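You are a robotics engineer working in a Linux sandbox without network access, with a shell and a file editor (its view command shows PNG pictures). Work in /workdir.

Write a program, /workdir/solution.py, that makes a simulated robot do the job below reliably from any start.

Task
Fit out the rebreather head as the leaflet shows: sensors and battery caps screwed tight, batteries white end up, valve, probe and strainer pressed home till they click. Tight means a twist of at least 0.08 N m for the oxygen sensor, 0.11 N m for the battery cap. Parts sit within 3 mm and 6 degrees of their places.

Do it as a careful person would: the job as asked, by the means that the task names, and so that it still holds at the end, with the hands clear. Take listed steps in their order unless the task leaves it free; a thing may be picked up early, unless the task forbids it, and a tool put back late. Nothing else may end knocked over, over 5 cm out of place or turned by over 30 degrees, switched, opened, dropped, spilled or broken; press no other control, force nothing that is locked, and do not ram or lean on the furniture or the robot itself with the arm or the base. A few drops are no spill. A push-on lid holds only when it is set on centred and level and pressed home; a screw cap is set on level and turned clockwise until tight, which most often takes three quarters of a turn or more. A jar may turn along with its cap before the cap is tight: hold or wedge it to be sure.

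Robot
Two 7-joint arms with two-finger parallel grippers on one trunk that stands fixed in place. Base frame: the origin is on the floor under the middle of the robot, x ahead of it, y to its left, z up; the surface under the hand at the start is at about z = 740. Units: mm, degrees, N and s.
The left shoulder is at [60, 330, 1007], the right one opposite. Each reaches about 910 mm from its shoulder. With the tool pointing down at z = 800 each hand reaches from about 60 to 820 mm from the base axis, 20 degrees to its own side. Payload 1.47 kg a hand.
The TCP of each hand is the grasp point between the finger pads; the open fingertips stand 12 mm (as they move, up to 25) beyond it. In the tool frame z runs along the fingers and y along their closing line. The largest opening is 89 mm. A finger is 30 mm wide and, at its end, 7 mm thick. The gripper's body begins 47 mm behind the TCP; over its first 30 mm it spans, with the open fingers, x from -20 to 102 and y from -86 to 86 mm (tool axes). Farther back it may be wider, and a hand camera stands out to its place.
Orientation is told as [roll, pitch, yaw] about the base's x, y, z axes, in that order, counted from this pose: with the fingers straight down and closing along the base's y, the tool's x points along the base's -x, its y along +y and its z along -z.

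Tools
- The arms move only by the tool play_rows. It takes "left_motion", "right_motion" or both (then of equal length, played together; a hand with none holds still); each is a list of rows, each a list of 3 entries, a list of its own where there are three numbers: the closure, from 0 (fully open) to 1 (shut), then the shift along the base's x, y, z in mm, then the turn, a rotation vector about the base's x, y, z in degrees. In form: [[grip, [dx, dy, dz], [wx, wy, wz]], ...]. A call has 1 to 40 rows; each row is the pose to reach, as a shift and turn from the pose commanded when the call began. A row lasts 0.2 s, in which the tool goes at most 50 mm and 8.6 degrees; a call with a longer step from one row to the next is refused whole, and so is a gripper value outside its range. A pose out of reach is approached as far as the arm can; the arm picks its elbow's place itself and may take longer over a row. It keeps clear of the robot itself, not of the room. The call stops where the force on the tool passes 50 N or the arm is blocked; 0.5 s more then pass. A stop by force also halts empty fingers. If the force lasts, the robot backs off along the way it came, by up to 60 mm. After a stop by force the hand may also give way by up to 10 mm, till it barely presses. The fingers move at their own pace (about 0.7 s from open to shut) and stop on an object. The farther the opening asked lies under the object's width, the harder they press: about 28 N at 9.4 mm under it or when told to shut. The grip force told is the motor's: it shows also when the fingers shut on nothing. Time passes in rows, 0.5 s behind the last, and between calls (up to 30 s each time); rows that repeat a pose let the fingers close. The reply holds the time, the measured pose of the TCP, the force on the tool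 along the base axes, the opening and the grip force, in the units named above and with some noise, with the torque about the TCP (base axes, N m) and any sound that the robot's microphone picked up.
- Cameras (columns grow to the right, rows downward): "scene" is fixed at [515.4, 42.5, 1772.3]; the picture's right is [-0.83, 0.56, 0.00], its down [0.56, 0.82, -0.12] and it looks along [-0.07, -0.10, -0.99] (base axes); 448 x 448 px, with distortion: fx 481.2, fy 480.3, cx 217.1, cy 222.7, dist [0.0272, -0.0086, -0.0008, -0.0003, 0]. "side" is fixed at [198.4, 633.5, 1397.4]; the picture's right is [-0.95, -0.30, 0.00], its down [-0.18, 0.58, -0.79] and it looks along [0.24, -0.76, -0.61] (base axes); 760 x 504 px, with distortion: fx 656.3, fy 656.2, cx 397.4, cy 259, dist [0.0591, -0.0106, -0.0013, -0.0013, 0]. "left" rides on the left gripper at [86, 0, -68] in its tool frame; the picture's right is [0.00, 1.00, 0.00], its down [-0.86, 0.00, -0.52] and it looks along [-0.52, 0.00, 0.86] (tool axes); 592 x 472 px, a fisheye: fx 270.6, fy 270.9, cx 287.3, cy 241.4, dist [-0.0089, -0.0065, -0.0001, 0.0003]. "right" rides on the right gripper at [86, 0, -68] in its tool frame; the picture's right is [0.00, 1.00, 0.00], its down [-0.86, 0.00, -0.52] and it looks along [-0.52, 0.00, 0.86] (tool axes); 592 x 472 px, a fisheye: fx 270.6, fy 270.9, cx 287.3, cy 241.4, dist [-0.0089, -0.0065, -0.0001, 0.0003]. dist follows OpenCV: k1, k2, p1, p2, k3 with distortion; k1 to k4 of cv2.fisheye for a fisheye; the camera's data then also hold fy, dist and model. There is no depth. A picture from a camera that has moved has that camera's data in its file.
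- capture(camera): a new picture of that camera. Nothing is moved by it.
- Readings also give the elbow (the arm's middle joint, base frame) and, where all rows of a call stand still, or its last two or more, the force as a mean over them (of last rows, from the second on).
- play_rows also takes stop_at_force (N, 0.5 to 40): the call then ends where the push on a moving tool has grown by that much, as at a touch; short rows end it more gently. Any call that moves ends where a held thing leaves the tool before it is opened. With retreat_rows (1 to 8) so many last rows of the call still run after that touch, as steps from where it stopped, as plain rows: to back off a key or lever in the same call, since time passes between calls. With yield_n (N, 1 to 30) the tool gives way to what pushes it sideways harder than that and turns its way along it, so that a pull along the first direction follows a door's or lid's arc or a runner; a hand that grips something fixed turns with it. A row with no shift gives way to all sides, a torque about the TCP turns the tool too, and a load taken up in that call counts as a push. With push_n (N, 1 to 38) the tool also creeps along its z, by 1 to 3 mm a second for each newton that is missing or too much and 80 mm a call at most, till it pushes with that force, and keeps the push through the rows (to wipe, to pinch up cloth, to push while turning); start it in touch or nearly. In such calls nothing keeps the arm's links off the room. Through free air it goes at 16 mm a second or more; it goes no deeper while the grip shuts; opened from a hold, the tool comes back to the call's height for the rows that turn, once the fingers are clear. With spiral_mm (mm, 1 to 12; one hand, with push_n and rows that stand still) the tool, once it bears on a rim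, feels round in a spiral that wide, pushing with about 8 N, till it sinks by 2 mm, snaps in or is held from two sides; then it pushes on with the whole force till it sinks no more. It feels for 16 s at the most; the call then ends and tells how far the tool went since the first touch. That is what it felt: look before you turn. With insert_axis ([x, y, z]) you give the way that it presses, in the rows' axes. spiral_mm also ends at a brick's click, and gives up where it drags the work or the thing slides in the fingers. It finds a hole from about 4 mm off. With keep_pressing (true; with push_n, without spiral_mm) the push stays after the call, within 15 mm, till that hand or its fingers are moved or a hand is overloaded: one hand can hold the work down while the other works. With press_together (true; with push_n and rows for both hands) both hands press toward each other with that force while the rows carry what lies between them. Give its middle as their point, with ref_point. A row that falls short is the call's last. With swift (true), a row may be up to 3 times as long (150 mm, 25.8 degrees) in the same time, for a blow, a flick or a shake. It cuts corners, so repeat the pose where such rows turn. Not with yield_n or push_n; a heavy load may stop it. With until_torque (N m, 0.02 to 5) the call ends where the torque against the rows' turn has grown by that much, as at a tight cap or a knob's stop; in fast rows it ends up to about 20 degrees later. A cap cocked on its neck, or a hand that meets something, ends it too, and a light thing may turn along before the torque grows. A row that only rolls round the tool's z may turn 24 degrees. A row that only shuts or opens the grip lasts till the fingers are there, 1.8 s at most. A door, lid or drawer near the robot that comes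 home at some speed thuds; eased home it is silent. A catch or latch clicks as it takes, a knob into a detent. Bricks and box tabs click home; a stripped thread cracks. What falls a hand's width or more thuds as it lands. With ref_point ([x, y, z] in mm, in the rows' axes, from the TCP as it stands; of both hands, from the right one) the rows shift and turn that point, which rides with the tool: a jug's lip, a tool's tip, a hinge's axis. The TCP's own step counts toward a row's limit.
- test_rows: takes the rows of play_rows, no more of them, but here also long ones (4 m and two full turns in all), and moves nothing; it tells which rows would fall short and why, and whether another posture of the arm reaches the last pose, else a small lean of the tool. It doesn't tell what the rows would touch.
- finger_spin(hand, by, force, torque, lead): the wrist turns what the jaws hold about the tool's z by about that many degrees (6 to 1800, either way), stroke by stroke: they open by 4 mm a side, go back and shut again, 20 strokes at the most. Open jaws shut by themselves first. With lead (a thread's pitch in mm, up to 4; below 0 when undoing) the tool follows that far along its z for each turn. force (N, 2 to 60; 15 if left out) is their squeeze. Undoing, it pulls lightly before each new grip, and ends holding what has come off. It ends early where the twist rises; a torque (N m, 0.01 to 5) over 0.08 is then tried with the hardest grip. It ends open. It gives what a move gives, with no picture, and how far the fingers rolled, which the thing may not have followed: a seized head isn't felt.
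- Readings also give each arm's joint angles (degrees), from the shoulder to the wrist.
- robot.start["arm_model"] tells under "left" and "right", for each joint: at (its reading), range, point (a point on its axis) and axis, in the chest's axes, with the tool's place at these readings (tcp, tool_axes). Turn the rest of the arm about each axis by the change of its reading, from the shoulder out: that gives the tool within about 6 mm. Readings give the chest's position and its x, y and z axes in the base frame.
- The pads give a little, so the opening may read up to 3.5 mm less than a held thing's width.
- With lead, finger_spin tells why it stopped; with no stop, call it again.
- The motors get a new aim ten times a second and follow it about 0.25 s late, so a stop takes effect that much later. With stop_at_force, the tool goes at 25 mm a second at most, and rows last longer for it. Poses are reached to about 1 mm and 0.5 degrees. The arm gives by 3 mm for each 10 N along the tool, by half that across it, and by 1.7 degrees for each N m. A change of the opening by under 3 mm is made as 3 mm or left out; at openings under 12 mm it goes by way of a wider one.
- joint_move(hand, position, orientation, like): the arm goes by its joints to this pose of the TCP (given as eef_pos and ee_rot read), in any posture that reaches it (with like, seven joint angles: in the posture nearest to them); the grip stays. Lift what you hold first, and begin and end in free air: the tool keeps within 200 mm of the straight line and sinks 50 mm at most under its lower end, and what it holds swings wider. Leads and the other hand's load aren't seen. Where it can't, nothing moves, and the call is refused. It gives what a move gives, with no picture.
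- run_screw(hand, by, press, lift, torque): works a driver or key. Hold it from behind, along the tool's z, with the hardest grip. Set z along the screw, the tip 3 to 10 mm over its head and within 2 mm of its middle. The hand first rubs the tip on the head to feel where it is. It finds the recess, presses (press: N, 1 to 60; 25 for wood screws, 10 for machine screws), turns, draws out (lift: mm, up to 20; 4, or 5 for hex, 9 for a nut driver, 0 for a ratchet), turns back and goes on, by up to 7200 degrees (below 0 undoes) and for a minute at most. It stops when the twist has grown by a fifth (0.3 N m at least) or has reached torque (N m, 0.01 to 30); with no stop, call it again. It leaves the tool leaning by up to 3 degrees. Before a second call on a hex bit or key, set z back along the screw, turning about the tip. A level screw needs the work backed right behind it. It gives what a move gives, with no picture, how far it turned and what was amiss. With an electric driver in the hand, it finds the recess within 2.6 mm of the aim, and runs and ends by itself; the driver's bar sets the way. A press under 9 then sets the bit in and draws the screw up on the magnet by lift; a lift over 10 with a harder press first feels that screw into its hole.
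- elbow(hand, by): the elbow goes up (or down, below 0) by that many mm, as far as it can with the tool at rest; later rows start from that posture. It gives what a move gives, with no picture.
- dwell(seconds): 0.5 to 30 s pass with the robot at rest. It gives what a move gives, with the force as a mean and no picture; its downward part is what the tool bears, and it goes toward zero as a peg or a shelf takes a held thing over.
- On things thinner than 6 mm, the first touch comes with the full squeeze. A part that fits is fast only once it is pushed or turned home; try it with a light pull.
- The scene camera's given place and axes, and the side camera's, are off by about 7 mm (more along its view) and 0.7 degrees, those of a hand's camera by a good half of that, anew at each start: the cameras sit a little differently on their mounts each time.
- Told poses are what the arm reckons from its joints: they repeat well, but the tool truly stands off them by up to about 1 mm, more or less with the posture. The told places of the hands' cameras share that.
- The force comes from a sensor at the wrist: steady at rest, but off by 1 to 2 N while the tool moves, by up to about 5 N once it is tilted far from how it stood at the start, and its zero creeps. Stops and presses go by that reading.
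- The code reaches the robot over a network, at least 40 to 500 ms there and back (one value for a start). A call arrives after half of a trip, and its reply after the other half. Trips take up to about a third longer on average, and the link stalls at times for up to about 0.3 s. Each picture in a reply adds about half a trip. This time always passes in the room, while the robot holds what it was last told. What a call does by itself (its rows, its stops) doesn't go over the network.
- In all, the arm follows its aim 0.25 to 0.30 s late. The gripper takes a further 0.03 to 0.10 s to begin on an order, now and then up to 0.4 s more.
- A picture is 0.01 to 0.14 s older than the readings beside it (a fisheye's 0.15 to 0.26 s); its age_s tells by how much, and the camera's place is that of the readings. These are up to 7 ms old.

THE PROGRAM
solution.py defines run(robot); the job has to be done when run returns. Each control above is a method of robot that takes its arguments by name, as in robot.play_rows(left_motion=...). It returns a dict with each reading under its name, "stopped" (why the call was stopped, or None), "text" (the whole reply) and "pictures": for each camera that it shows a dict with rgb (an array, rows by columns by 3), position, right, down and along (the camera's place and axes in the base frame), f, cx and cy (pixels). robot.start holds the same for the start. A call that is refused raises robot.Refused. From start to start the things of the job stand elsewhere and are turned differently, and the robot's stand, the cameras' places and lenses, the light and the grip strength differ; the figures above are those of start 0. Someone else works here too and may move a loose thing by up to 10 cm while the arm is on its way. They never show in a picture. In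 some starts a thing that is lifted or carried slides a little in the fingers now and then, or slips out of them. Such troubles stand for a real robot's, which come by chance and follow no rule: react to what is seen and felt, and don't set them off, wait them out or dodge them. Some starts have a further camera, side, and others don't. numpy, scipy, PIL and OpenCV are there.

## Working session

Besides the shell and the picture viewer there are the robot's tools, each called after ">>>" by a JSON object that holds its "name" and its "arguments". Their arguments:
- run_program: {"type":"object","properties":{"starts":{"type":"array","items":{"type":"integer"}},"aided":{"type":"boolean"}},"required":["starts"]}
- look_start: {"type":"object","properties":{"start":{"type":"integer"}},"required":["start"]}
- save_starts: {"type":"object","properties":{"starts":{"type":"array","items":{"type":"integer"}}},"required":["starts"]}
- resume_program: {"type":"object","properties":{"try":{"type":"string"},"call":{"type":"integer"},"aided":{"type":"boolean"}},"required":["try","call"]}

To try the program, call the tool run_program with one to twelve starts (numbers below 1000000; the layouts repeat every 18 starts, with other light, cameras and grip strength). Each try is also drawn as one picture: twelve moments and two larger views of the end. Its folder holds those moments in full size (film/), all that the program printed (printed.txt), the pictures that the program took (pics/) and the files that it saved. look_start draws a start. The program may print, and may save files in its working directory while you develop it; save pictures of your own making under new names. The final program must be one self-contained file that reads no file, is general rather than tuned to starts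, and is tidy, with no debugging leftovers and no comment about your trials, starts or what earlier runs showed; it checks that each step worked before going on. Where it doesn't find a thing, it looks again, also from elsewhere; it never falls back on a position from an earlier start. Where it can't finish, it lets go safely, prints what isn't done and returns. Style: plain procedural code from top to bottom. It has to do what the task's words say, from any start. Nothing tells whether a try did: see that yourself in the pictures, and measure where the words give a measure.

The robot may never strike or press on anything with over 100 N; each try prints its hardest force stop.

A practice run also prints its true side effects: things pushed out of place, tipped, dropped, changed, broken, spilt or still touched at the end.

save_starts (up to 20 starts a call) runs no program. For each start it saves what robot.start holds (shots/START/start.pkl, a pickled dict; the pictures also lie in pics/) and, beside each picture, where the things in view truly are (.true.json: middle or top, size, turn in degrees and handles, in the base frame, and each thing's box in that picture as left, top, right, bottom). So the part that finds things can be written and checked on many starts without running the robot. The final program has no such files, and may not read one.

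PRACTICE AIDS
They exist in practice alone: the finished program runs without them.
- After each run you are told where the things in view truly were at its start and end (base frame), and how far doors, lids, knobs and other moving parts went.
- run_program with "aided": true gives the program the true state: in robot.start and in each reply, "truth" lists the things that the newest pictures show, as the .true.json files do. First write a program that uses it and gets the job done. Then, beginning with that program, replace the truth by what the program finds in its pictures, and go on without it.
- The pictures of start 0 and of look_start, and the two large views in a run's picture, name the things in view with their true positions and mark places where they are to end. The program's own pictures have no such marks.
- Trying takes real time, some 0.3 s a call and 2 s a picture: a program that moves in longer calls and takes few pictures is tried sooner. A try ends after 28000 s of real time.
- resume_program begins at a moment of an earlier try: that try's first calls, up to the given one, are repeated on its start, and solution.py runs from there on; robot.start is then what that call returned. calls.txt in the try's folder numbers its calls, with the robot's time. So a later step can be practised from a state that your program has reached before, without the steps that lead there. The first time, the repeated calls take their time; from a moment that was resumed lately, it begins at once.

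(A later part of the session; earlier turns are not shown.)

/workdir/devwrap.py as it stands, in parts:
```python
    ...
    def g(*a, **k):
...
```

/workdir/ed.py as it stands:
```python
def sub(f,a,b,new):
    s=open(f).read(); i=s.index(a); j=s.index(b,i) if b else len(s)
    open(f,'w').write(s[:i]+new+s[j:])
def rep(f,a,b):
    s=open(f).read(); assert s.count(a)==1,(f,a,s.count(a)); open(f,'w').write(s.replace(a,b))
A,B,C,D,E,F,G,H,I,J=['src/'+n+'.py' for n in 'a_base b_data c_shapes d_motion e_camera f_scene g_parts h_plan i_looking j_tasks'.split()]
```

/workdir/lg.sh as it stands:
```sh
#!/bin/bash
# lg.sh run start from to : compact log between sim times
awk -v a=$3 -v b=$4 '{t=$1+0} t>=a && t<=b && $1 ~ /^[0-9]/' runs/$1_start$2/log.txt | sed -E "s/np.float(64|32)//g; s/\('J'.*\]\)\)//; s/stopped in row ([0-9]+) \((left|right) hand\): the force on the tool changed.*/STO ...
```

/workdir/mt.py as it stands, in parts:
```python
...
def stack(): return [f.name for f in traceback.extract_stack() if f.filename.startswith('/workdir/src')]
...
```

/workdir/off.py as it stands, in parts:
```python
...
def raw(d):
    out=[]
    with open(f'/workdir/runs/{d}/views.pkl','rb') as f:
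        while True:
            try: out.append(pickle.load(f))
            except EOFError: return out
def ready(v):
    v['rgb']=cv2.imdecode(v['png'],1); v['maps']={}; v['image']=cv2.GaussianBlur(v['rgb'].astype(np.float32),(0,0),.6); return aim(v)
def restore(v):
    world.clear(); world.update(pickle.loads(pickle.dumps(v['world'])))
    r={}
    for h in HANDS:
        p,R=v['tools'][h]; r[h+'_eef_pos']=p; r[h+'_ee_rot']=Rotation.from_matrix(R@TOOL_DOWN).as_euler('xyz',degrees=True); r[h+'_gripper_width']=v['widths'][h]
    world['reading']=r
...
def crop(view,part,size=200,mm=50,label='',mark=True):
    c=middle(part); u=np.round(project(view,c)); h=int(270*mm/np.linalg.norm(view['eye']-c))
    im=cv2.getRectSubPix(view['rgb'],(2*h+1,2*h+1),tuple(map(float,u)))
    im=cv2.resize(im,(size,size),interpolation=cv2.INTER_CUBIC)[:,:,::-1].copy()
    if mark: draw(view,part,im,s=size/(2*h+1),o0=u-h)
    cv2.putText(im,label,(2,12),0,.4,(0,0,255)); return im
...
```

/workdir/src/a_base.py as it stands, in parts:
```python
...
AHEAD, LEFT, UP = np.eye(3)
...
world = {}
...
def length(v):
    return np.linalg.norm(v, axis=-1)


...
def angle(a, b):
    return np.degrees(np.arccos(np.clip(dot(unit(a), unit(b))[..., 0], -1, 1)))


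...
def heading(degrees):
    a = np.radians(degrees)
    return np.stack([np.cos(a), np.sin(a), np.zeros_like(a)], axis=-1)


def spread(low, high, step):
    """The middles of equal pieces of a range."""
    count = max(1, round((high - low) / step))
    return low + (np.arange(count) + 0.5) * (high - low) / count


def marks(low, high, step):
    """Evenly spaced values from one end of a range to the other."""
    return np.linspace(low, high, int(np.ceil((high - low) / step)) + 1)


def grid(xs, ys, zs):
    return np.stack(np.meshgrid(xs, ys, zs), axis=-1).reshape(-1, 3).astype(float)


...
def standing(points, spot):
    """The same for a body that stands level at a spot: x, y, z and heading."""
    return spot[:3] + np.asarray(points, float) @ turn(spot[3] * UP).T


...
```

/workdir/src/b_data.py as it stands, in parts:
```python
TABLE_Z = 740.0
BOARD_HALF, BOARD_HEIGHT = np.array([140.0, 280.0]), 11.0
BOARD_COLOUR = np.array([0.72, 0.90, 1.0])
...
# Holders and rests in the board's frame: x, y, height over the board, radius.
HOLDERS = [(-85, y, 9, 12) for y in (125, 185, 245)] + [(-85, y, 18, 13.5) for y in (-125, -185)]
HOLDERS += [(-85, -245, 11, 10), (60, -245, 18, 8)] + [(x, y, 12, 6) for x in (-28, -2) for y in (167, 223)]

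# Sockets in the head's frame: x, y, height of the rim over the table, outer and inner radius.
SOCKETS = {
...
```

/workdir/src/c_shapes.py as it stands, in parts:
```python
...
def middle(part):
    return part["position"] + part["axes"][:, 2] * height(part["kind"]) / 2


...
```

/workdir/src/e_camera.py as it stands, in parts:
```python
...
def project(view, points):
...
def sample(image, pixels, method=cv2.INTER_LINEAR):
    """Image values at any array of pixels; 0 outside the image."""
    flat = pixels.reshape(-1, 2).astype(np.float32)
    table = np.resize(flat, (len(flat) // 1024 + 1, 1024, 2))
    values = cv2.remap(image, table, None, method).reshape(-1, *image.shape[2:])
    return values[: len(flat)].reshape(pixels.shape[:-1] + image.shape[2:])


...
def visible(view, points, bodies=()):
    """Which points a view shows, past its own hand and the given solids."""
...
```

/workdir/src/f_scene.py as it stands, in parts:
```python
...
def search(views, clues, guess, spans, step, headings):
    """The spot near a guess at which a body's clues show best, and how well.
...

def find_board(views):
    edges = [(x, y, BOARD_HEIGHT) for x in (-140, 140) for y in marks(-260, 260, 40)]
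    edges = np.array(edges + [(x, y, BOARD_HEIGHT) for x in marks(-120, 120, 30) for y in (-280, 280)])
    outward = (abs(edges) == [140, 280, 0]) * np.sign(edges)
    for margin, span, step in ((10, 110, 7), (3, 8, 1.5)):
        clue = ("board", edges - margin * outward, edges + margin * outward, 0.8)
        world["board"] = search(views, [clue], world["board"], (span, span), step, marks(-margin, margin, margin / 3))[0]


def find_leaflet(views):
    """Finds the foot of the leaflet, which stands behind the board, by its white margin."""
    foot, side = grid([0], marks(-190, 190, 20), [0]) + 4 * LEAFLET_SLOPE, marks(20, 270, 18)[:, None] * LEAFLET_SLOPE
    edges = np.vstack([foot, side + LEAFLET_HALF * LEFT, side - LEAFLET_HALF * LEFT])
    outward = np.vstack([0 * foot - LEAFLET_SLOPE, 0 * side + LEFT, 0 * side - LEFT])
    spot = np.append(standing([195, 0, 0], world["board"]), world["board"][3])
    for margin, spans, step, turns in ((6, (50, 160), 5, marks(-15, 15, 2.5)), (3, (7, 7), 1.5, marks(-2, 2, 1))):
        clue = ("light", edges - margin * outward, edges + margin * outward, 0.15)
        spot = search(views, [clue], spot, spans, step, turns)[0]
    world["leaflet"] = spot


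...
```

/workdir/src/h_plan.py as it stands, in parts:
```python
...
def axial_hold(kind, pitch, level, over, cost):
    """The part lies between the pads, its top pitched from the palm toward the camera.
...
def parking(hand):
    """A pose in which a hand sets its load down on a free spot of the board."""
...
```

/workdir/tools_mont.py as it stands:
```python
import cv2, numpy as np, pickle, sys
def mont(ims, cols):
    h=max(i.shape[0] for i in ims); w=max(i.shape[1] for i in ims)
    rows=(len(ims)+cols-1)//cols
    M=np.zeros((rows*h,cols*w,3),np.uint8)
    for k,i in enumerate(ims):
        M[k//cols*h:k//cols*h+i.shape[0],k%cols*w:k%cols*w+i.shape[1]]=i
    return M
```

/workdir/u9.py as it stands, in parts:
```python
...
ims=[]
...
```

```bash
cd /workdir; sort -n mem.log | tail -1; grep -h END runs/016*/log.txt | sed 's/{.*}//'; ./lg.sh 016 21 690 760 170 | grep -v "look "
```

```text
1987
 758.5  END  rss 254
1165.5  END  rss 253
1144.5  END  rss 254
1136.7  END  rss 255
1444.8  END  rss 255
1175.1  END  rss 252
1361.7  END  rss 251
1436.9  END  rss 255
1155.8  END  rss 254
 690.6 . r 3 [645.7, -57.4, 862.1] [0.4, 0.6, -160.1] F [0.4, -1.4, 6.8] w 24.5 foot 58.9 [ 0.4 -0.1] 
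 692.2 . r 3 [645.5, -57.5, 861.8] [0.4, 0.6, -160.1] F [-0.5, -1.9, 9.7] w 24.5 foot 58.6 [ 0.2 -0. ] 
 693.7 . r 3 [645.6, -57.4, 861.3] [0.4, 0.6, -160.1] F [-1.3, -2.5, 11.9] w 24.5 foot 58.1 [ 0.3 -0.1] 
 695.6 . r 5 [646.0, -57.3, 861.4] [0.4, 0.1, -160.1] F [0.8, -0.2, 0.6] w 24.5 foot 58.2 [ 0.2 -0.1] 
 697.1 . r 3 [645.8, -57.4, 861.4] [0.4, 0.3, -160.1] F [1.1, 0.1, 2.9] w 24.5 foot 58.2 [ 0.2 -0. ] 
 698.6 . r 3 [645.8, -57.4, 861.4] [0.4, 0.3, -160.1] F [-0.5, -0.7, 7.1] w 24.5 foot 58.2 [ 0.2 -0. ] 
 700.1 . r 3 [645.7, -57.5, 861.4] [0.4, 0.5, -160.1] F [-0.1, -0.4, 9.1] w 24.5 foot 58.2 [0.3 0. ] 
 701.6 . r 3 [645.8, -57.3, 861.1] [0.4, 0.5, -160.1] F [-1.5, -1.1, 12.8] w 24.5 foot 57.9 [ 0.4 -0.1] 
 703.2 . r 3 [646.2, -57.1, 860.6] [0.4, 0.6, -160.1] F [-1.7, -1.1, 15.0] w 24.5 foot 57.4 [ 1. -0.2] 
 704.7 . r 3 [645.8, -57.1, 856.0] [0.4, 0.9, -160.0] F [1.4, 0.5, 11.7] w 24.5 foot 52.8 [ 0.9 -0.3] [heard: snap]
 706.6 . r 5 [646.1, -57.0, 856.0] [0.4, 0.2, -160.1] F [0.6, -0.3, 0.9] w 24.5 foot 52.8 [ 0.5 -0.3] 
 707.9 . r 1 [646.1, -57.0, 856.0] [0.4, 0.2, -160.1] F [0.0, -0.6, 0.3] w 31.5 
 709.9 . r 6 [646.1, -57.0, 886.3] [0.4, 0.2, -160.1] F [0.1, -0.5, 0.0] w 31.5 
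 709.9 < fit_head ((0.81), head [580.2 -79. 740.1 0.2]
 709.9 < seen_in_place (valve, np.True_)
 709.9 > fill [probe]
 709.9 < plan (inf, (left, array([ 583.8, -197.1, 756.6]), None))
 709.9 > rearrange [probe]
 709.9 ! rearrange the probe is out of reach
 709.9 ! fill the probe is out of reach
 709.9 > survey [probe]
 713.6 . l 6 {swift: True} [370.0, 499.6, 996.8] [0.1, -0.2, -151.1] F [0.4, 0.2, 0.2] w 88.9 
 717.5 . r 15 {swift: True} [369.7, -499.9, 997.1] [0.0, -0.3, 151.4] F [-0.2, -0.5, -0.2] w 88.9 
 721.0 . l 13 {swift: True} [470.5, 87.5, 975.9] [0.0, 11.8, 149.5] F [0.6, 0.3, 0.2] w 88.9 
 721.0 . r 13 {swift: True} [461.7, -226.1, 974.5] [0.2, 11.7, -165.5] F [0.1, -0.3, 0.1] w 88.9 
 724.6 . l 8 {swift: True} [624.9, 116.9, 975.2] [0.1, 12.2, 159.3] F [0.5, 0.1, 0.3] w 88.9 
 724.6 . r 8 {swift: True} [620.5, -258.3, 974.5] [-0.1, 12.1, -172.5] F [0.1, -0.6, 0.1] w 88.9 
 728.4 . l 9 {swift: True} [530.7, 270.5, 975.5] [0.1, 11.9, 172.6] F [0.5, 0.1, 0.1] w 88.9 
 728.4 . r 9 {swift: True} [530.5, -407.2, 974.8] [0.2, 12.0, 170.8] F [0.3, -0.4, 0.1] w 88.9 
 728.4 < fit_head ((0.89), head [579.4 -80.2 739.8 0.1] true )
 728.4 < seen_in_place (probe, np.False_)
 728.4 < find_loose_parts 
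 728.4 > fill [probe]
 728.4 < plan (inf, (left, array([ 584.4, -196.3, 758. ]), None))
 728.4 > rearrange [probe]
 728.4 > pick [right]
 740.0 . l 11 {swift: True} [370.2, 500.0, 997.2] [-0.2, -0.2, -151.2] F [0.5, 0.1, 0.1] w 88.9 
 743.3 . r 11 {swift: True} [584.4, -196.5, 875.6] [0.1, -0.2, -106.6] F [0.3, -0.5, 0.0] w 30.8 
 748.1 . r 17 {swift: True} [627.4, -209.0, 823.4] [0.1, -17.8, 163.2] F [0.3, -0.4, 0.2] w 30.8 
 748.1 < inspect probe c[ 584.5 -196.3 758.3] a[0.96, -0.26, 0.06] e0.78 c0.87 err [0.5 0.7 0.3] tilt 86.4/90
 752.6 . r 12 {swift: True} [628.7, -208.4, 822.2] [0.1, -26.2, 164.9] F [0.3, -0.6, -0.3] w 30.8 
 752.6 grasp hold p[-34.4 0. 44.9] pitch 60.0 roll 0.0 e-1.00 lean 26
 752.6 > close_on [right]
 755.5 . r 10 {stop_at_force: 5} [610.2, -202.9, 781.2] [0.0, -26.3, 164.5] F [0.3, -0.3, -0.2] w 30.8 
 757.0 . r 1 [610.3, -203.1, 781.3] [0.0, -26.3, 164.5] F [0.5, -0.2, 0.1] w 14.7 
 758.5 . r 3 [620.6, -206.3, 804.0] [0.0, -26.3, 164.5] F [0.4, -0.2, -0.1] w 14.7 foot 39.7 
 758.5 > put_down [right]
 758.5 ! put_down there is no free spot
 758.5 ! rearrange there is no free spot
 758.5 ! fill there is no free spot
 758.5 > put_down [right]
 758.5 ! put_down there is no free spot
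 758.5 > put_down [right]
 758.5 ! put_down there is no free spot
 758.5 > put_down [right]
 758.5 ! put_down there is no free spot
 758.5 > put_down [right]
 758.5 ! put_down there is no free spot
 758.5 > put_down [right]
 758.5 ! put_down there is no free spot
 758.5 END {left sensor: 53, middle sensor: 53, right sensor: 53, contact bar: 93, valve: 53} rss 254
```

```bash
cd /workdir && ./lg.sh 016 26 660 1010 170 | grep -v "look \|swift"
```

```text
 671.6 < fit_head ((0.89), head [580.2 -30. 739.6 -0.1] true )
 671.6 < seen_in_place (probe, np.False_)
 671.6 < find_loose_parts 
 671.6 > fill [probe]
 671.6 < plan ((11.4), (left, array([ 457.9, -127.8, 758.5]), hold p[ 0. 0. 61.] pitch 0.0 roll 0.0 e-1.00))
 671.6 > pick [left]
 699.2 < inspect probe c[ 458.1 -127.2 758.1] a[0.93, -0.38, -0.03] e0.70 c0.82 err [ 1.1 -0.2 0.1] tilt 91.5/90
 703.8 grasp hold p[11.8 0. 24.6] pitch -80.0 roll 0.0 e-1.00 lean 11
 703.8 > close_on [left]
 706.3 . l 10 {stop_at_force: 5} [453.7, -125.4, 795.9] [-0.2, 11.4, -22.3] F [-0.3, -0.2, 2.3] w 30.8 STOP8
 707.7 . l 2 [458.2, -127.5, 823.7] [-0.1, 11.4, -22.2] F [0.0, -0.4, 0.1] w 30.8 
 707.7 ! close_on the left hand missed the probe
 707.7 ! pick the left hand missed the probe
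 707.7 ! fill the left hand missed the probe
 707.7 > survey [probe]
 726.5 < fit_head ((0.89), head [580.2 -30.3 739.6 -0.1] true )
 726.5 < seen_in_place (probe, np.False_)
 726.5 < find_loose_parts 
 726.5 > fill [probe]
 726.5 < plan ((12.9), (right, array([ 458. , -127.8, 758.4]), hold p[-6.3 0. 60.4] pitch 10.0 roll 0.0 e-1.00))
 726.5 > pick [right]
 753.7 < inspect probe c[ 457.6 -126.7 759.7] a[0.92, -0.39, -0.01] e0.63 c0.83 err [-0.4 0.3 1.7] tilt 90.5/90
 758.4 grasp hold p[11.8 0. 22.1] pitch -80.0 roll 0.0 e-1.00 lean 10
 758.4 > close_on [right]
 760.9 . r 11 {stop_at_force: 5} [452.6, -124.6, 796.6] [0.1, 10.5, -22.7] F [-0.3, 0.1, 0.6] w 30.8 STOP8
 762.2 . r 2 [456.4, -126.6, 823.2] [0.1, 10.5, -22.8] F [0.1, 0.2, -0.5] w 30.8 
 762.2 ! close_on the right hand missed the probe
 762.2 ! pick the right hand missed the probe
 762.2 ! fill the right hand missed the probe
 762.2 > survey [probe]
 780.3 < fit_head ((0.88), head [580.2 -30.1 739.6 -0.1] true )
 780.3 < seen_in_place (probe, np.False_)
 780.3 < find_loose_parts 
 780.3 > fill [probe]
 780.3 < plan (inf, (left, array([ 457.6, -127.9, 758.7]), None))
 780.3 > rearrange [probe]
 780.3 > pick [left]
 808.7 < inspect cap c[ 438.2 -172.2 764.2] a[0.0, -0.0, 1.0] e0.71 c0.85 err [ 0.2 -0.2 -0.8] tilt 0.0/0
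 813.1 grasp hold p[ 0. 0. 40.5] pitch 0.0 roll 0.0 e-1.00 lean 0
 813.1 > close_on [left]
 816.2 . l 11 {stop_at_force: 5} [438.7, -171.8, 790.7] [0.2, -0.1, -158.5] F [0.1, -0.4, 0.6] w 48.8 
 817.8 . l 1 [438.7, -172.3, 791.2] [-0.2, 0.0, -158.5] F [-0.5, 0.6, 2.9] w 32.0 
 819.4 . l 3 [438.3, -171.8, 815.8] [-0.2, 0.0, -158.5] F [-0.2, -0.2, 0.5] w 32.0 foot 35.2 
 819.4 > put_down [left]
 827.0 . l 9 {stop_at_force: 3} [604.4, 219.5, 791.4] [-0.2, 0.1, 170.0] F [0.3, -0.4, 0.6] w 32.0 foot 10.8 STOP9
 828.3 . l 1 [604.3, 219.4, 791.3] [-0.2, 0.0, 170.0] F [0.0, -0.2, 0.6] w 40.0 
 829.6 . l 2 [603.7, 219.9, 836.4] [-0.2, 0.0, 170.0] F [0.1, -0.3, 0.6] w 40.0 
 829.6 < plan (inf, (left, array([ 457.6, -127.2, 758.5]), None))
 829.6 > rearrange [probe]
 829.6 > pick [left]
 838.9 < inspect probe c[ 458.2 -127.3 758. ] a[0.93, -0.37, -0.01] e0.63 c0.90 err [ 0.2 -0.3 0. ] tilt 90.3/90
 843.5 grasp hold p[ 5.5 0. 21. ] pitch 90.0 roll 0.0 e-1.00 lean 10
 843.5 > close_on [left]
 846.4 . l 10 {stop_at_force: 5} [428.5, -119.3, 778.7] [-9.9, -0.5, 158.3] F [0.0, -0.3, 1.2] w 21.2 
 848.0 . l 1 [428.7, -119.4, 778.7] [-9.9, -0.4, 158.3] F [0.1, -0.3, 1.0] w 6.0 
 849.5 . l 3 [427.7, -123.6, 803.8] [-9.9, -0.4, 158.3] F [0.0, -0.2, 0.5] w 6.0 foot 43.7 
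 849.5 > put_down [left]
 856.4 . l 9 {stop_at_force: 3} [543.4, -158.7, 779.2] [0.0, -0.1, 135.0] F [-0.1, -0.3, 1.0] w 6.0 foot 18.8 STOP9
 857.8 . l 1 [542.3, -158.7, 779.2] [0.0, -0.1, 135.0] F [0.0, -0.3, 0.7] w 12.0 
 859.1 . l 2 [541.8, -158.9, 824.1] [0.1, -0.1, 135.0] F [0.1, -0.3, 0.4] w 12.0 
 859.1 < plan ((6.4), (left, array([ 564.9, -180.3, 758.4]), hold p[ 0. 0. 61.] pitch 0.0 roll 0.0 e-1.00))
 859.1 > pick [left]
 868.0 < inspect probe c[ 564.6 -181. 758.3] a[0.7, -0.71, 0.04] e0.68 c0.82 err [ 1.6 -1. -0.7] tilt 87.6/90
 872.4 grasp hold p[-18. 0. 20.] pitch 90.0 roll 0.0 e-1.00 lean 2
 872.4 > close_on [left]
 875.4 . l 10 {stop_at_force: 5} [559.2, -176.2, 777.7] [0.2, 2.4, 134.7] F [0.0, -0.4, 0.5] w 30.8 
 876.7 . l 1 [559.2, -176.1, 777.8] [0.2, 2.4, 134.7] F [0.0, -0.4, 0.5] w 14.8 
 878.4 . l 3 [558.2, -174.7, 802.3] [0.2, 2.4, 134.7] F [-0.4, -0.3, 0.2] w 14.8 foot 42.3 
 878.4 > hand_over [left]
 885.8 < follow_side_hold (hold p[-18. 0. 19.7] pitch 90.0 roll 0.1 e-1.00, err [-0.6 -1.3 1. ] tilt 44.8/47)
 888.5 . r 2 [516.1, -238.0, 948.5] [-45.0, -0.1, 165.0] F [0.1, 0.5, -0.1] w 30.8 
 888.5 grasp hold p[ 0. 0. 61.] pitch 0.0 roll 0.0 e-1.00 lean 45
 888.5 > close_on [right]
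 890.9 . r 7 {stop_at_force: 5} [522.2, -218.1, 926.4] [-45.0, -0.1, 165.0] F [0.1, 0.3, -0.3] w 30.4 
 892.2 . r 1 [522.2, -218.2, 926.5] [-45.0, 0.0, 165.5] F [-0.1, 0.1, -0.4] w 14.8 
 893.5 . l 1 [533.3, -175.3, 910.4] [-0.1, 45.2, 75.1] F [-0.1, -0.3, 0.3] w 31.6 
 895.0 . l 3 [543.5, -134.4, 953.6] [-0.1, 45.2, 75.1] F [-0.1, -0.1, 0.1] w 31.6 
 895.0 > set_in [right, probe]
 902.4 < fit_head ((0.82), head [580.1 -30.1 740.3 0.2]
 902.4 < follow_top_hold (hold p[-2.5 -0.6 62.3] pitch 2.8 roll -0.0 e0.56, err [-1.5 -0.8 0.4] tilt 3.2/2)
 905.5 . r 7 [645.3, -54.4, 881.9] [0.1, 2.9, -159.8] F [0.0, 0.6, -0.4] w 14.8 foot 79.2 [-0.3 -0.3] 
 905.5 < fit_head ((0.78), head [580.1 -29.9 740.6 0.3]
 905.5 < follow_top_hold (hold p[-2.7 -0.4 62.4] pitch 3.1 roll -0.1 e0.58, err [-1.3 -0.9 -0.1] tilt 0.3/3)
 908.4 . r 4 [645.7, -54.2, 873.1] [-0.2, 3.3, -159.9] F [-0.3, 0.6, -0.4] w 14.8 foot 70.0 [ 0.2 -0.1] 
 910.3 . r 11 {stop_at_force: 4} [645.7, -54.0, 867.0] [-0.2, 3.3, -159.8] F [0.3, 0.8, -0.1] w 14.8 foot 63.9 [ 0.3 -0.3] STOP6
 911.9 . r 3 [645.7, -54.2, 867.0] [-0.3, 3.3, -159.8] F [-1.0, 0.7, 2.1] w 14.8 foot 63.9 [ 0.2 -0.3] 
 913.4 . r 3 [645.6, -54.2, 867.0] [-0.3, 3.5, -159.8] F [-1.3, 0.5, 5.6] w 14.8 foot 63.9 [ 0.3 -0.3] 
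 914.9 . r 3 [645.6, -54.2, 867.0] [-0.3, 3.5, -159.8] F [-2.5, -0.1, 8.3] w 14.8 foot 63.9 [ 0.3 -0.3] 
 916.5 . r 3 [646.2, -53.7, 866.9] [-0.3, 3.7, -159.8] F [-3.0, -0.4, 11.8] w 14.8 foot 63.8 [ 1.3 -0.5] 
 918.4 . r 5 [646.4, -53.7, 867.2] [-0.2, 3.2, -159.8] F [-0.3, 0.6, -0.2] w 14.8 foot 64.1 [ 0.9 -0.4] 
 923.7 . r 2 {push_n: 8, spiral_mm: 3} [645.1, -55.7, 859.1] [-0.7, 3.6, -160.0] F [0.5, 1.1, 0.3] w 14.8 foot 56.0 [-0.5 0.5] stopped in row 2 (right hand): it sank and 
 925.2 . r 3 [645.1, -55.6, 859.1] [-0.6, 3.5, -159.9] F [0.2, 0.8, -0.6] w 14.8 foot 56.0 [-0.6 0.5] 
 925.2 < feel_for_hole hold p[-2.7 -0.4 62.4] pitch 3.1 roll -0.1 e0.58
 926.8 . r 3 [645.2, -55.4, 859.1] [-0.5, 3.4, -159.9] F [-1.4, -0.9, 2.7] w 14.8 foot 56.0 [-0.6 0.5] 
 928.3 . r 3 [645.7, -54.7, 858.9] [-0.5, 3.5, -159.9] F [-2.2, -1.6, 6.4] w 14.8 foot 55.8 [0.3 0. ] 
 929.9 . r 3 [646.1, -54.4, 858.6] [-0.4, 3.7, -159.9] F [-1.8, -1.7, 7.9] w 14.8 foot 55.5 [ 0.9 -0. ] 
 931.4 . r 3 [646.3, -53.9, 858.4] [-0.4, 3.9, -160.0] F [-1.6, -2.2, 10.1] w 14.8 foot 55.3 [ 1.5 -0.4] 
 933.0 . r 3 [646.0, -54.3, 853.9] [-0.4, 4.2, -159.9] F [0.5, -0.7, 6.4] w 14.8 foot 50.8 [ 1.4 -0.2] [heard: snap]
 934.7 . r 4 [646.4, -54.2, 854.0] [-0.6, 3.7, -159.9] F [0.6, 0.2, -0.5] w 14.8 foot 50.9 [ 1.3 -0.3] 
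 936.0 . r 1 [646.4, -54.2, 854.0] [-0.6, 3.7, -159.9] F [-0.1, 0.5, -0.4] w 21.6 
 938.1 . r 6 [646.1, -54.3, 884.2] [-0.6, 3.7, -159.9] F [-0.1, 0.3, -0.6] w 21.6 
 938.1 < fit_head ((0.74), head [580.5 -29.9 741. 0.3]
 938.1 < seen_in_place (probe, np.True_)
 938.1 > fill [left battery]
 938.1 < plan ((0.0), (left, array([456.7, -73.9, 784.5]), None))
 938.1 > pick [left]
 948.8 > reset_posture [left]
 949.9 . l 1 [456.4, -74.0, 889.2] [0.1, 0.1, 45.1] F [0.1, -0.3, 0.6] w 34.4 
 951.4 . l 2 [456.5, -73.7, 934.7] [0.1, 0.1, 45.1] F [0.1, -0.3, 0.8] w 34.4 
 955.0 . joint_ l 0 {position: [456.68407448053944, -73.87047798116882, 934.4976754712394], orientation: [-1.1131941385122308e-13, -1.539388465828342e-12, 45.171493638952
 961.3 < inspect battery c[456.5 -73.1 783.6] a[-0.0, -0.0, 1.0] e0.90 c0.87 err [ 0.5 -0.1 0.6] tilt 0.0/0
 965.6 grasp hold p[ 0. 0. 79.] pitch 0.0 roll 0.0 e-1.00 lean 0
 965.6 > close_on [left]
 968.8 . l 11 {stop_at_force: 5} [456.4, -73.6, 830.0] [0.2, 0.0, 137.6] F [0.1, -0.3, 0.6] w 34.4 
 970.3 . l 1 [456.4, -73.7, 830.3] [0.2, 0.1, 137.6] F [-0.1, -0.1, 0.7] w 18.0 
 971.8 . l 3 [456.7, -72.9, 854.8] [0.2, 0.1, 137.6] F [0.1, -0.1, -0.2] w 18.0 foot 34.6 
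 971.8 > set_in [left, left battery]
 975.2 < fit_head ((0.82), head [580.6 -29.6 740.4 -0.1]
 975.2 < follow_top_hold (hold p[-0.8 -0.3 79.8] pitch 0.4 roll 0.3 e0.67, err [-0. -0. -0.1] tilt 0.3/1)
 978.1 . l 5 [608.5, 24.6, 937.3] [0.0, 0.2, 150.0] F [-0.1, -0.2, -0.1] w 18.0 foot 117.1 [-0.9 -0.4] 
 978.1 < fit_head ((0.83), head [580.3 -29.6 740.1 -0.1]
 978.1 < follow_top_hold (hold p[-0.9 -0.4 79.8] pitch 0.5 roll 0.3 e0.71, err [ 0.2 0. -1. ] tilt 0.4/1)
 980.8 . l 4 [608.5, 24.7, 928.0] [0.5, 0.5, 150.0] F [0.2, -0.4, 0.1] w 18.0 foot 108.1 [-0.3 -0. ] 
 987.0 . l 27 {stop_at_force: 4} [609.1, 24.4, 870.3] [0.5, 0.5, 150.0] F [0.2, -0.3, 1.0] w 18.0 foot 50.4 [ 0.4 -0.1] STOP27
 988.4 . l 1 [609.0, 24.4, 870.2] [0.5, 0.5, 150.0] F [0.1, -0.2, 0.5] w 25.2 
 990.5 . l 6 [608.8, 23.9, 899.9] [0.5, 0.5, 150.0] F [0.2, -0.3, 0.4] w 25.2 
 990.5 < fit_head ((0.79), head [580.4 -30. 740.2 -0.2]
 990.5 < seen_in_place (left battery, np.True_)
 990.5 > fill [right battery]
 990.5 < plan ((4.4), (left, array([382.9, -40. , 748.3]), hold p[ 0. 0. 79.] pitch 0.0 roll 0.0 e-1.00))
 990.5 > pick [left]
1000.7 < inspect battery c[383.1 -40.9 750.1] a[-1.0, 0.01, -0.01] e0.83 c0.93 err [1.1 0.1 1.1] tilt 90.4/90
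1005.5 grasp hold p[33. 0. 18.5] pitch -90.0 roll 0.0 e-1.00 lean 0
1005.5 > close_on [left]
1008.4 . l 10 {stop_at_force: 5} [382.2, -41.1, 768.6] [-0.2, 0.3, 179.5] F [0.0, -0.1, 0.4] w 34.0 
1009.8 . l 1 [382.2, -41.0, 768.5] [0.3, 0.3, 179.5] F [0.1, -0.4, 0.3] w 18.0 
```

```bash
cd /workdir && grep -h "find_board" runs/016*/log.txt | awk 'NR%2==0' | sed 's/.*cpu [0-9.]* //'; cat > u11.py <<'E'
exec(open('/workdir/off.py').read())
V=raw('016_start26'); ims=[]
idx=[i for i,v in enumerate(V) if 690<v['time']<760 and v['stack'][-1]=='pick']
for i in idx[:4]:
    v=V[i]; restore(v); v=ready(v)
    c=np.array([460,-140,760.]); u=np.round(project(v,c)); h=110; s=3
    im=cv2.resize(cv2.getRectSubPix(v['rgb'],(2*h+1,2*h+1),tuple(map(float,u))),None,fx=s,fy=s,interpolation=cv2.INTER_CUBIC)[:,:,::-1].copy()
    for x,y,top,size in HOLDERS:
        for z in (0,top):
            for p in project(v,standing(size*heading(spread(0,360,10))+[x,y,BOARD_HEIGHT+z],world['board']))-(u-h): cv2.circle(im,(int((p[0]+.5)*s),int((p[1]+.5)*s)),1,(0,255,255),-1)
    ims.append(im)
cv2.imwrite('v/u11.png',mont(ims,2)); print(world['board'])
E
python3 u11.py
```

```text
[553.5 -82.4 740.    0. ]
[602.5  17.5 740.    0. ]
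[602.  -78.9 740.    0. ]
[ 604.5 -130.5  740.     0. ]
[554. -30. 740.   0.]
[552.6  21.5 740.    0. ]
[604.5 -32.9 740.    0. ]
[503.   19.9 740.    0. ]
[552.1 -78.5 740.   -1. ]Traceback (most recent call last):
  File "/workdir/u11.py", line 12, in <module>
    cv2.imwrite('v/u11.png',mont(ims,2)); print(world['board'])
                            ~~~~^^^^^^^
  File "/workdir/tools_mont.py", line 3, in mont
    h=max(i.shape[0] for i in ims); w=max(i.shape[1] for i in ims)
ValueError: max() iterable argument is empty
```

View /workdir/v/u11.png

```text
The path /workdir/v/u11.png does not exist. Please provide a valid path.
```

```bash
cd /workdir && sed -i "s/v\['stack'\]\[-1\]=='pick'/'pick' in v['stack']/" u11.py && python3 u11.py
```

```text
[554. -30. 740.   0.]
```

View /workdir/v/u11.png

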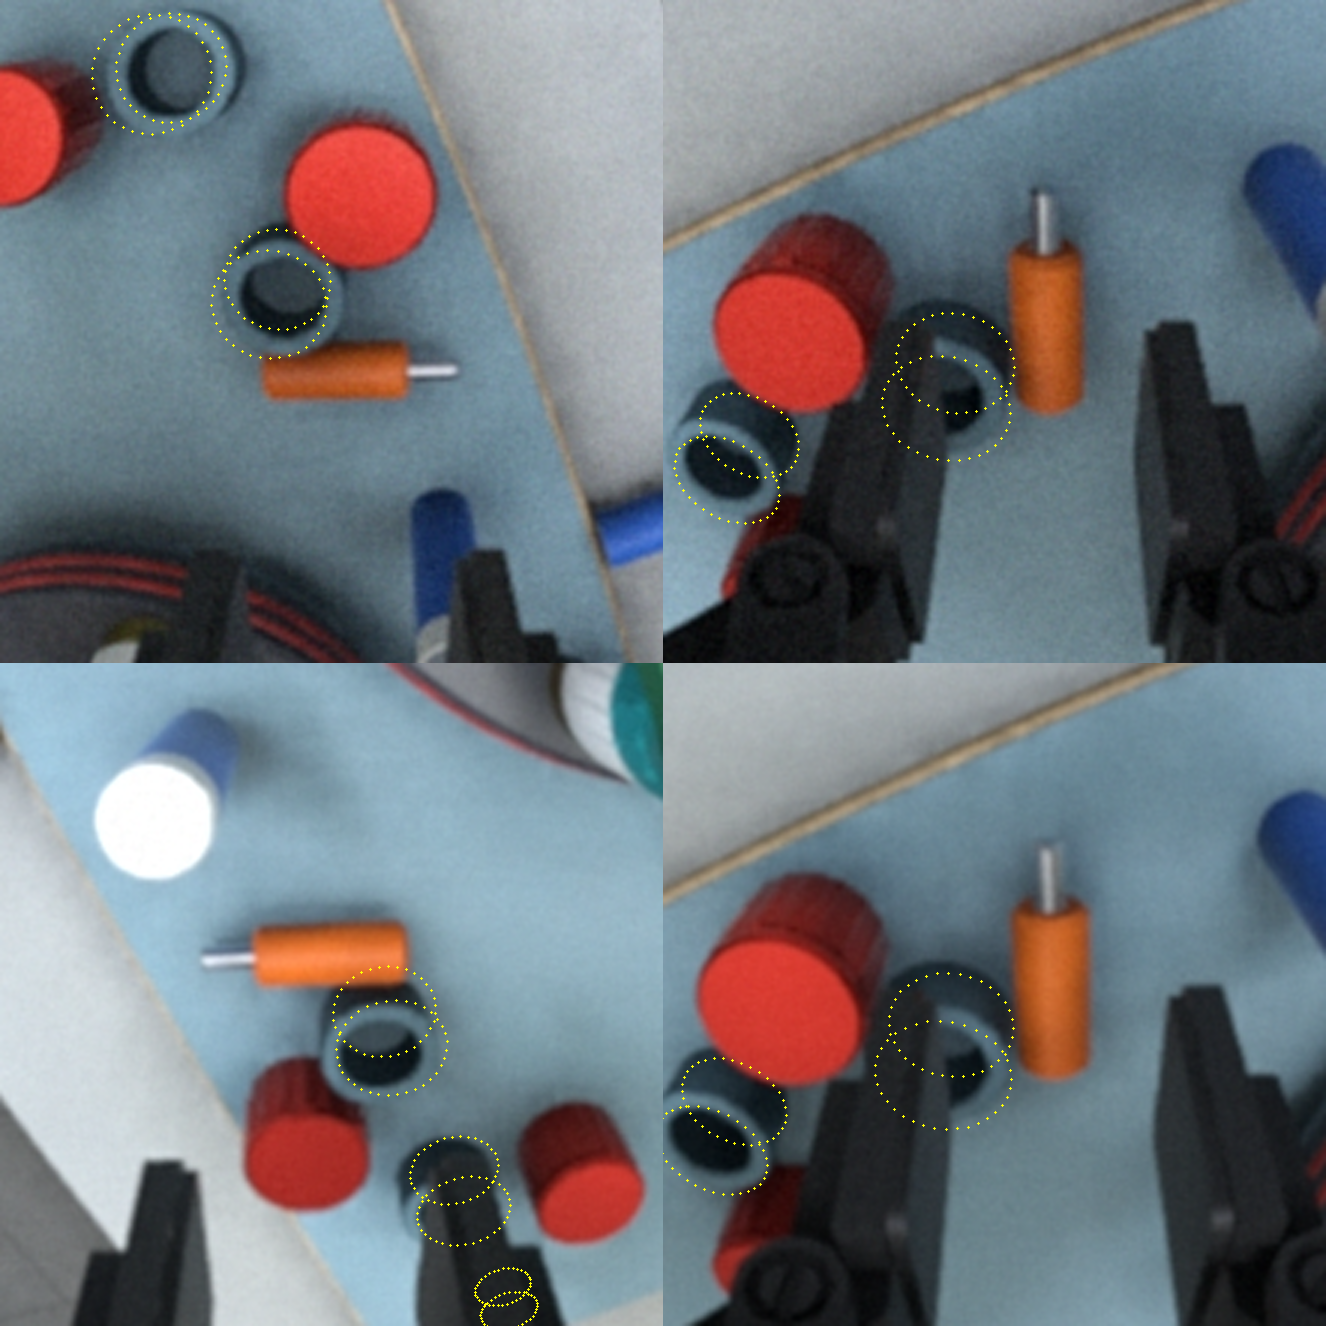

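```bash
cd /workdir && cat > u12.py <<'E'
exec(open('/workdir/off.py').read())
rows=[]
for d in ['016_start%d'%s for s in (22,23,26,30,33,34)]:
    V=raw(d); restore(V[20]); head=np.round(V[20]['world']['head'][:2],-1); board=np.array([head[0]-25,head[1],740,0.])
    ims=[]
    for x,y,top,size in HOLDERS[:7]+[(-15,167,12,6),(-15,223,12,6)]:
        c=standing([x,y,BOARD_HEIGHT+top],board); best=None
        for i,v in enumerate(V[16:]):
            w=v['world']
            if w['held']: continue
            if any(length((middle(p)-c)[:2])<42 for p in w['loose']): continue
            a=angle(v['eye']-c,UP); dist=length(v['eye']-c)
            if a<22 and visible(v|{'image':np.zeros((472,592))},c+np.array([[20,20,0],[-20,20,0],[20,-20,0],[-20,-20,0.]])).all() and (best is None or a+dist/8<best[0]): best=(a+dist/8,v)
        if best is None: ims.append(np.zeros((168,168,3),np.uint8)); continue
        v=ready(dict(best[1])); g=np.arange(-21,21,.25)+.125
        P=c+np.stack([-g[:,None]+0*g,0*g[:,None]-g,0*g[:,None]+0*g],-1)
        im=np.clip(sample(v['image'],project(v,P),cv2.INTER_CUBIC)*1.3,0,255).astype(np.uint8)[:,:,::-1].copy()
        cv2.circle(im,(84,84),int(size*4),(0,255,255),1); cv2.drawMarker(im,(84,84),(0,0,255),0,8); cv2.putText(im,'%d,%d'%(x,y),(2,12),0,.4,(0,0,255))
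        ims.append(im)
    rows+=ims
cv2.imwrite('v/u12.png',mont(rows,9))
E
python3 u12.py
```

```text
(no output)
```

View /workdir/v/u12.png

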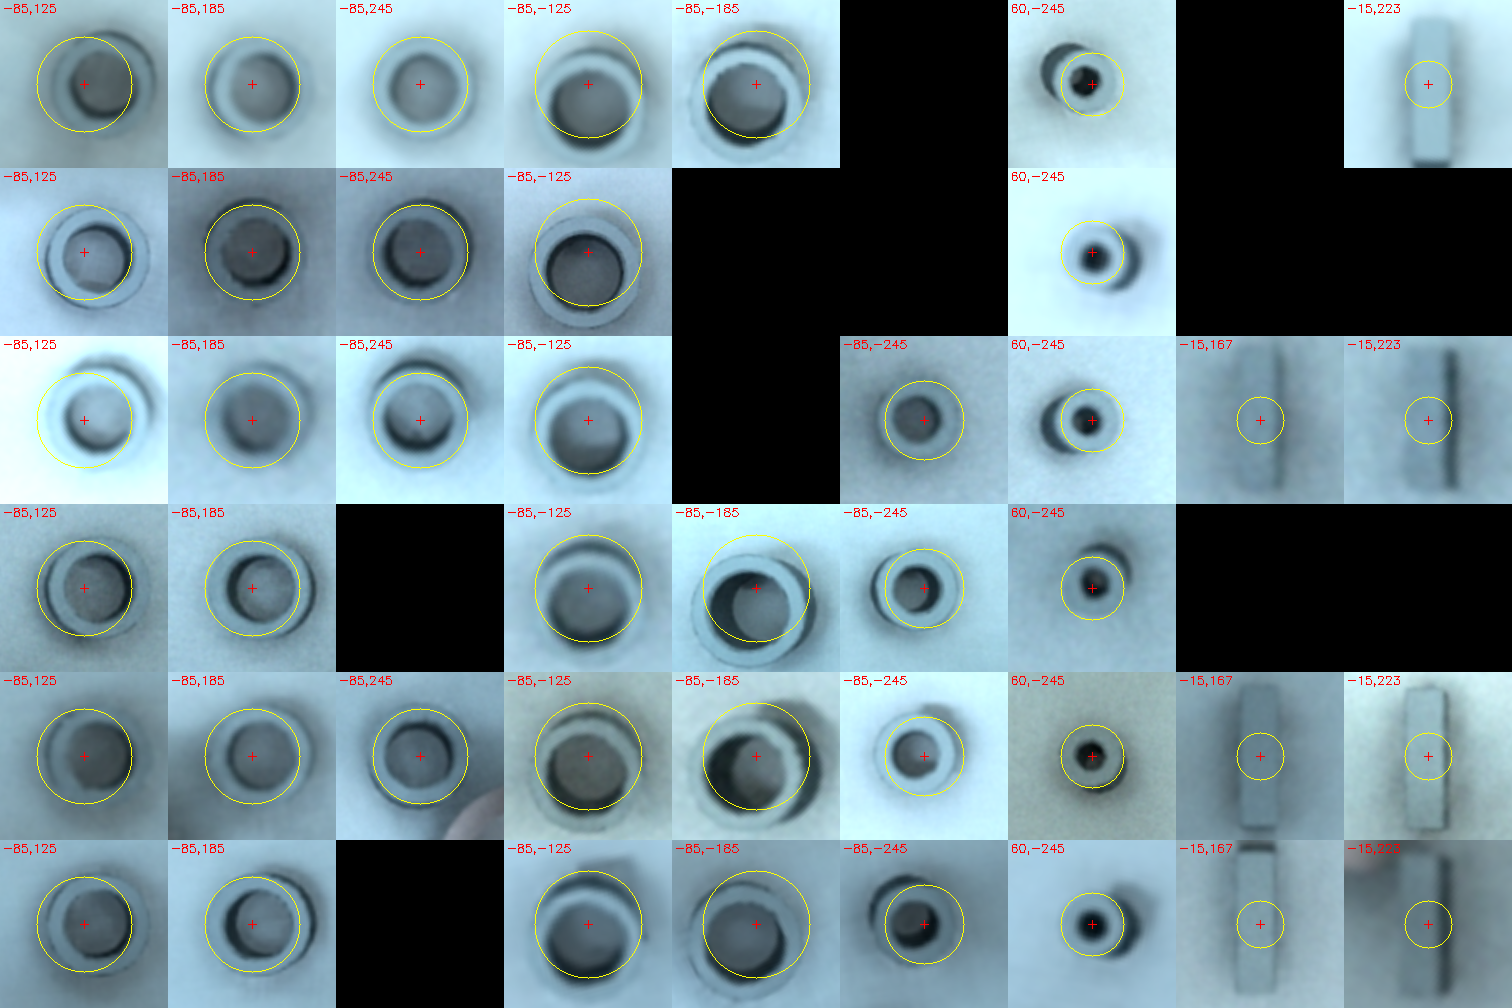

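```bash
cd /workdir && python3 - <<'E'
from ed import *
sub(B,'HOLDERS = [','# Sockets in','''HOLDERS = [(-85, y, 9, 12.7) for y in (122, 183.5, 245)] + [(-90, y, 18, 14) for y in (-125, -183)]
HOLDERS += [(-85, -243, 11, 10), (60, -245, 18, 8)] + [(x, y, 12, 5.5) for x in (-29, -20, -10, -1) for y in (167, 223)]

''')
E
cat > u13.py <<'E'
exec(open('/workdir/off.py').read())
def fb(views,half):
    edges = [(x, y, BOARD_HEIGHT) for x in (-half[0], half[0]) for y in marks(-260, 260, 40)]
    edges = np.array(edges + [(x, y, BOARD_HEIGHT) for x in marks(-120, 120, 30) for y in (-half[1], half[1])])
    outward = (abs(edges) == [*half, 0]) * np.sign(edges)
    margin=1.2
    clue = ("board", edges - margin * outward, edges + margin * outward, 1)
    return search(views, [clue], world["board"], (4, 4), .5, marks(-1.2, 1.2, .3))
for d in ['016_start%d'%s for s in (21,22,23,24,26,28,30,33,34)]:
    V=raw(d); n=[i for i,v in enumerate(V) if v['stack']==['get_bearings']][-1]; restore(V[n+1]); head=np.round(world['head'][:2],-1); board=np.array([head[0]-25,head[1],740,0.])
    vs=[ready(v) for v in V[n-5:n+1]]
    print(d,world['board']-board,*[(b-board,round(float(s),2)) for b,s in [fb(vs,h) for h in ((140,280),(139,279),(138,278),(137,277))]])
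E
python3 u13.py | sed 's/array//g'
```

```text
016_start21 [-1.5 -2.4  0.   0. ] (([-4. , -3.9,  0. ,  0.3]), 0.22) (([-3. , -2.9,  0. ,  0. ]), 0.23) (([-1.5,  1.6,  0. ,  0.3]), 0.28) (([-1. ,  0.1,  0. ,  0.3]), 0.4)
016_start22 [-2.5 -2.5  0.   0. ] (([-4.5, -4. ,  0. ,  0. ]), 0.24) (([-3.5, -3. ,  0. ,  0. ]), 0.26) (([-2. ,  1.5,  0. ,  0. ]), 0.3) (([-1.5,  0.5,  0. ,  0. ]), 0.37)
016_start23 [-3.   1.1  0.   0. ] (([-5. ,  3.6,  0. ,  0. ]), 0.22) (([-4. ,  0.1,  0. ,  0. ]), 0.24) (([-2.5,  1.1,  0. ,  0. ]), 0.36) (([-2. ,  1.1,  0. ,  0. ]), 0.39)
016_start24 [-0.5 -0.5  0.   0. ] (([-3.5, -2. ,  0. ,  0. ]), 0.23) (([-2., -1.,  0.,  0.]), 0.25) (([-0.5,  0. ,  0. ,  0. ]), 0.36) (([0., 0., 0., 0.]), 0.42)
016_start26 [-1.  0.  0.  0.] (([-4. , -2.5,  0. ,  0. ]), 0.23) (([-2.5, -1. ,  0. ,  0. ]), 0.25) (([-1.5,  0. ,  0. ,  0. ]), 0.38) (([-1.,  0.,  0.,  0.]), 0.42)
016_start28 [-2.4  1.5  0.   0. ] (([-3.9,  3.5,  0. ,  0. ]), 0.25) (([-2.9,  2.5,  0. ,  0. ]), 0.26) (([-1.4,  1. ,  0. ,  0. ]), 0.33) (([-0.9,  0.5,  0. ,  0. ]), 0.44)
016_start30 [-0.5 -2.9  0.   0. ] (([ 2. , -3.4,  0. ,  0.3]), 0.21) (([-0.5, -2.4,  0. ,  0. ]), 0.24) (([-1. ,  0.6,  0. ,  0. ]), 0.32) (([-1. ,  0.1,  0. ,  0. ]), 0.36)
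016_start33 [-2.  -0.1  0.   0. ] (([-4. , -2.6,  0. ,  0. ]), 0.25) (([-3. , -1.1,  0. ,  0. ]), 0.25) (([-1.5,  0.4,  0. ,  0. ]), 0.33) (([-1. ,  0.4,  0. ,  0. ]), 0.45)
016_start34 [-2.9  1.5  0.  -1. ] (([-4.4, -2. ,  0. , -0.1]), 0.22) (([-3.4, -1.5,  0. , -0.1]), 0.23) (([-1.9,  1.5,  0. , -0.1]), 0.29) (([-0.9,  1. ,  0. , -0.1]), 0.4)
```

```bash
cd /workdir && python3 - <<'E'
from ed import *
sub(F,'def find_board','def find_leaflet','''def find_board(views):
    """Finds the board by the edge of its blue top."""
    a, b = BOARD_HALF - BOARD_BORDER
    edges = np.vstack([grid((-a, a), marks(-260, 260, 40), [BOARD_HEIGHT]), grid(marks(-120, 120, 30), (-b, b), [BOARD_HEIGHT])])
    outward = (abs(edges) == [a, b, 0]) * np.sign(edges)
    for margin, span, step in ((10, 110, 7), (4, 9, 1.8), (1.5, 3, 0.6)):
        clue = ("board", edges - margin * outward, edges + margin * outward, 0.8)
        world["board"] = search(views, [clue], world["board"], (span, span), step, marks(-margin, margin, margin / 4))[0]


''')
rep(B,'BOARD_HALF, BOARD_HEIGHT = np.array([140.0, 280.0]), 11.0','BOARD_HALF, BOARD_HEIGHT, BOARD_BORDER = np.array([140.0, 280.0]), 11.0, 4.0')
E
cat > u13.py <<'E'
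exec(open('/workdir/off.py').read())
for d in ['016_start%d'%s for s in (21,22,23,24,26,28,30,33,34)]:
    V=raw(d); n=[i for i,v in enumerate(V) if v['stack']==['get_bearings']][-1]; restore(V[n+1]); head=np.round(world['head'][:2],-1); board=np.array([head[0]-25,head[1],740,0.])
    vs=[ready(v) for v in V[n-5:n+1]]; out=[]
    for BOARD_BORDER in (3.3,4,4.7):
        world['board']=board+[20,-13,0,3]; find_board(vs); find_board(vs); out.append(world['board']-board)
    print(d,*out)
E
python3 u13.py | sed 's/array//g'
```

```text
016_start21 [-1.3 -0.5  0.   0.2] [-0.7  0.2  0.   0.2] [-0.4  0.2  0.   0.1]
016_start22 [-1.5  0.1  0.   0.1] [-0.6  0.1  0.  -0.1] [-0.   0.1  0.  -0.1]
016_start23 [-2.4  0.7  0.   0.1] [-1.8  0.7  0.   0.1] [-1.8 -1.1  0.   0.2]
016_start24 [-0.1  0.2  0.   0.1] [-0.1 -0.7  0.  -0.1] [-0.1 -2.5  0.  -0.2]
016_start26 [-1.2  0.4  0.   0.1] [-0.6  0.4  0.   0.1] [-0.6 -2.   0.   0.5]
016_start28 [-1.   0.1  0.  -0.1] [-0.6  0.8  0.  -0.1] [-0.   0.8  0.  -0.1]
016_start30 [-1.2  0.1  0.   0.1] [-1.8 -0.4  0.   0.5] [-1.8 -0.4  0.   0.5]
016_start33 [-0.9  0.4  0.   0.1] [-0.9  0.8  0.   0.1] [-0.3  0.1  0.   0.1]
016_start34 [-0.9  1.1  0.   0.1] [-1.2  0.8  0.   0.1] [-0.9  0.8  0.   0.1]
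```

```bash
cd /workdir && cat > u14.py <<'E'
exec(open('/workdir/off.py').read())
V=raw('016_start21'); v=V[-1]; restore(v); v=ready(v)
print(world['board'],world['head']); 
for p in world['loose']: print(p['kind'],middle(p),p['axes'][:,2].round(2).tolist())
part=[p for p in world['loose'] if p['kind']=='probe'][0]
hold=dict(axial_hold('probe',60,39.75,0,0)); print(hold['position'])
for over in (0,2.5,5):
    world['held']={'right':axial_hold('probe',60,39.75,over,0)}
    print(over,world['held']['right']['position'],parking('right'))
cv2.imwrite('v/u14.png',mont([crop(ready(x),part,500,120) for x in V[-2:]],2))
E
python3 u14.py
```

```text
[553.5 -82.4 740.    0. ] [579.4 -80.2 739.8   0.1]
sleeve [ 421.  -150.1  771.3] [0.01, -0.01, 1.0]
cap [394.8  17.1 757.8] [1.0, 0.04, -0.04]
cap [ 557.4 -294.8  765.5] [0.02, 0.02, 1.0]
probe [ 584.4 -196.3  758. ] [0.96, -0.29, 0.04]
strainer [ 675.2 -258.7  758.4] [0.0, -0.01, 1.0]
battery [ 611.5 -342.6  783.3] [-0.01, 0.01, 1.0]
battery [ 379.7 -329.5  750.7] [-1.0, 0.0, -0.01]
tube [650.  188.9 791.4] [0.0, -0.01, 1.0]
[-34.4   0.   44.9]
0 [-34.4   0.   44.9] None
2.5 [-34.4   0.   42.4] None
5 [-34.4   0.   39.9] None
```

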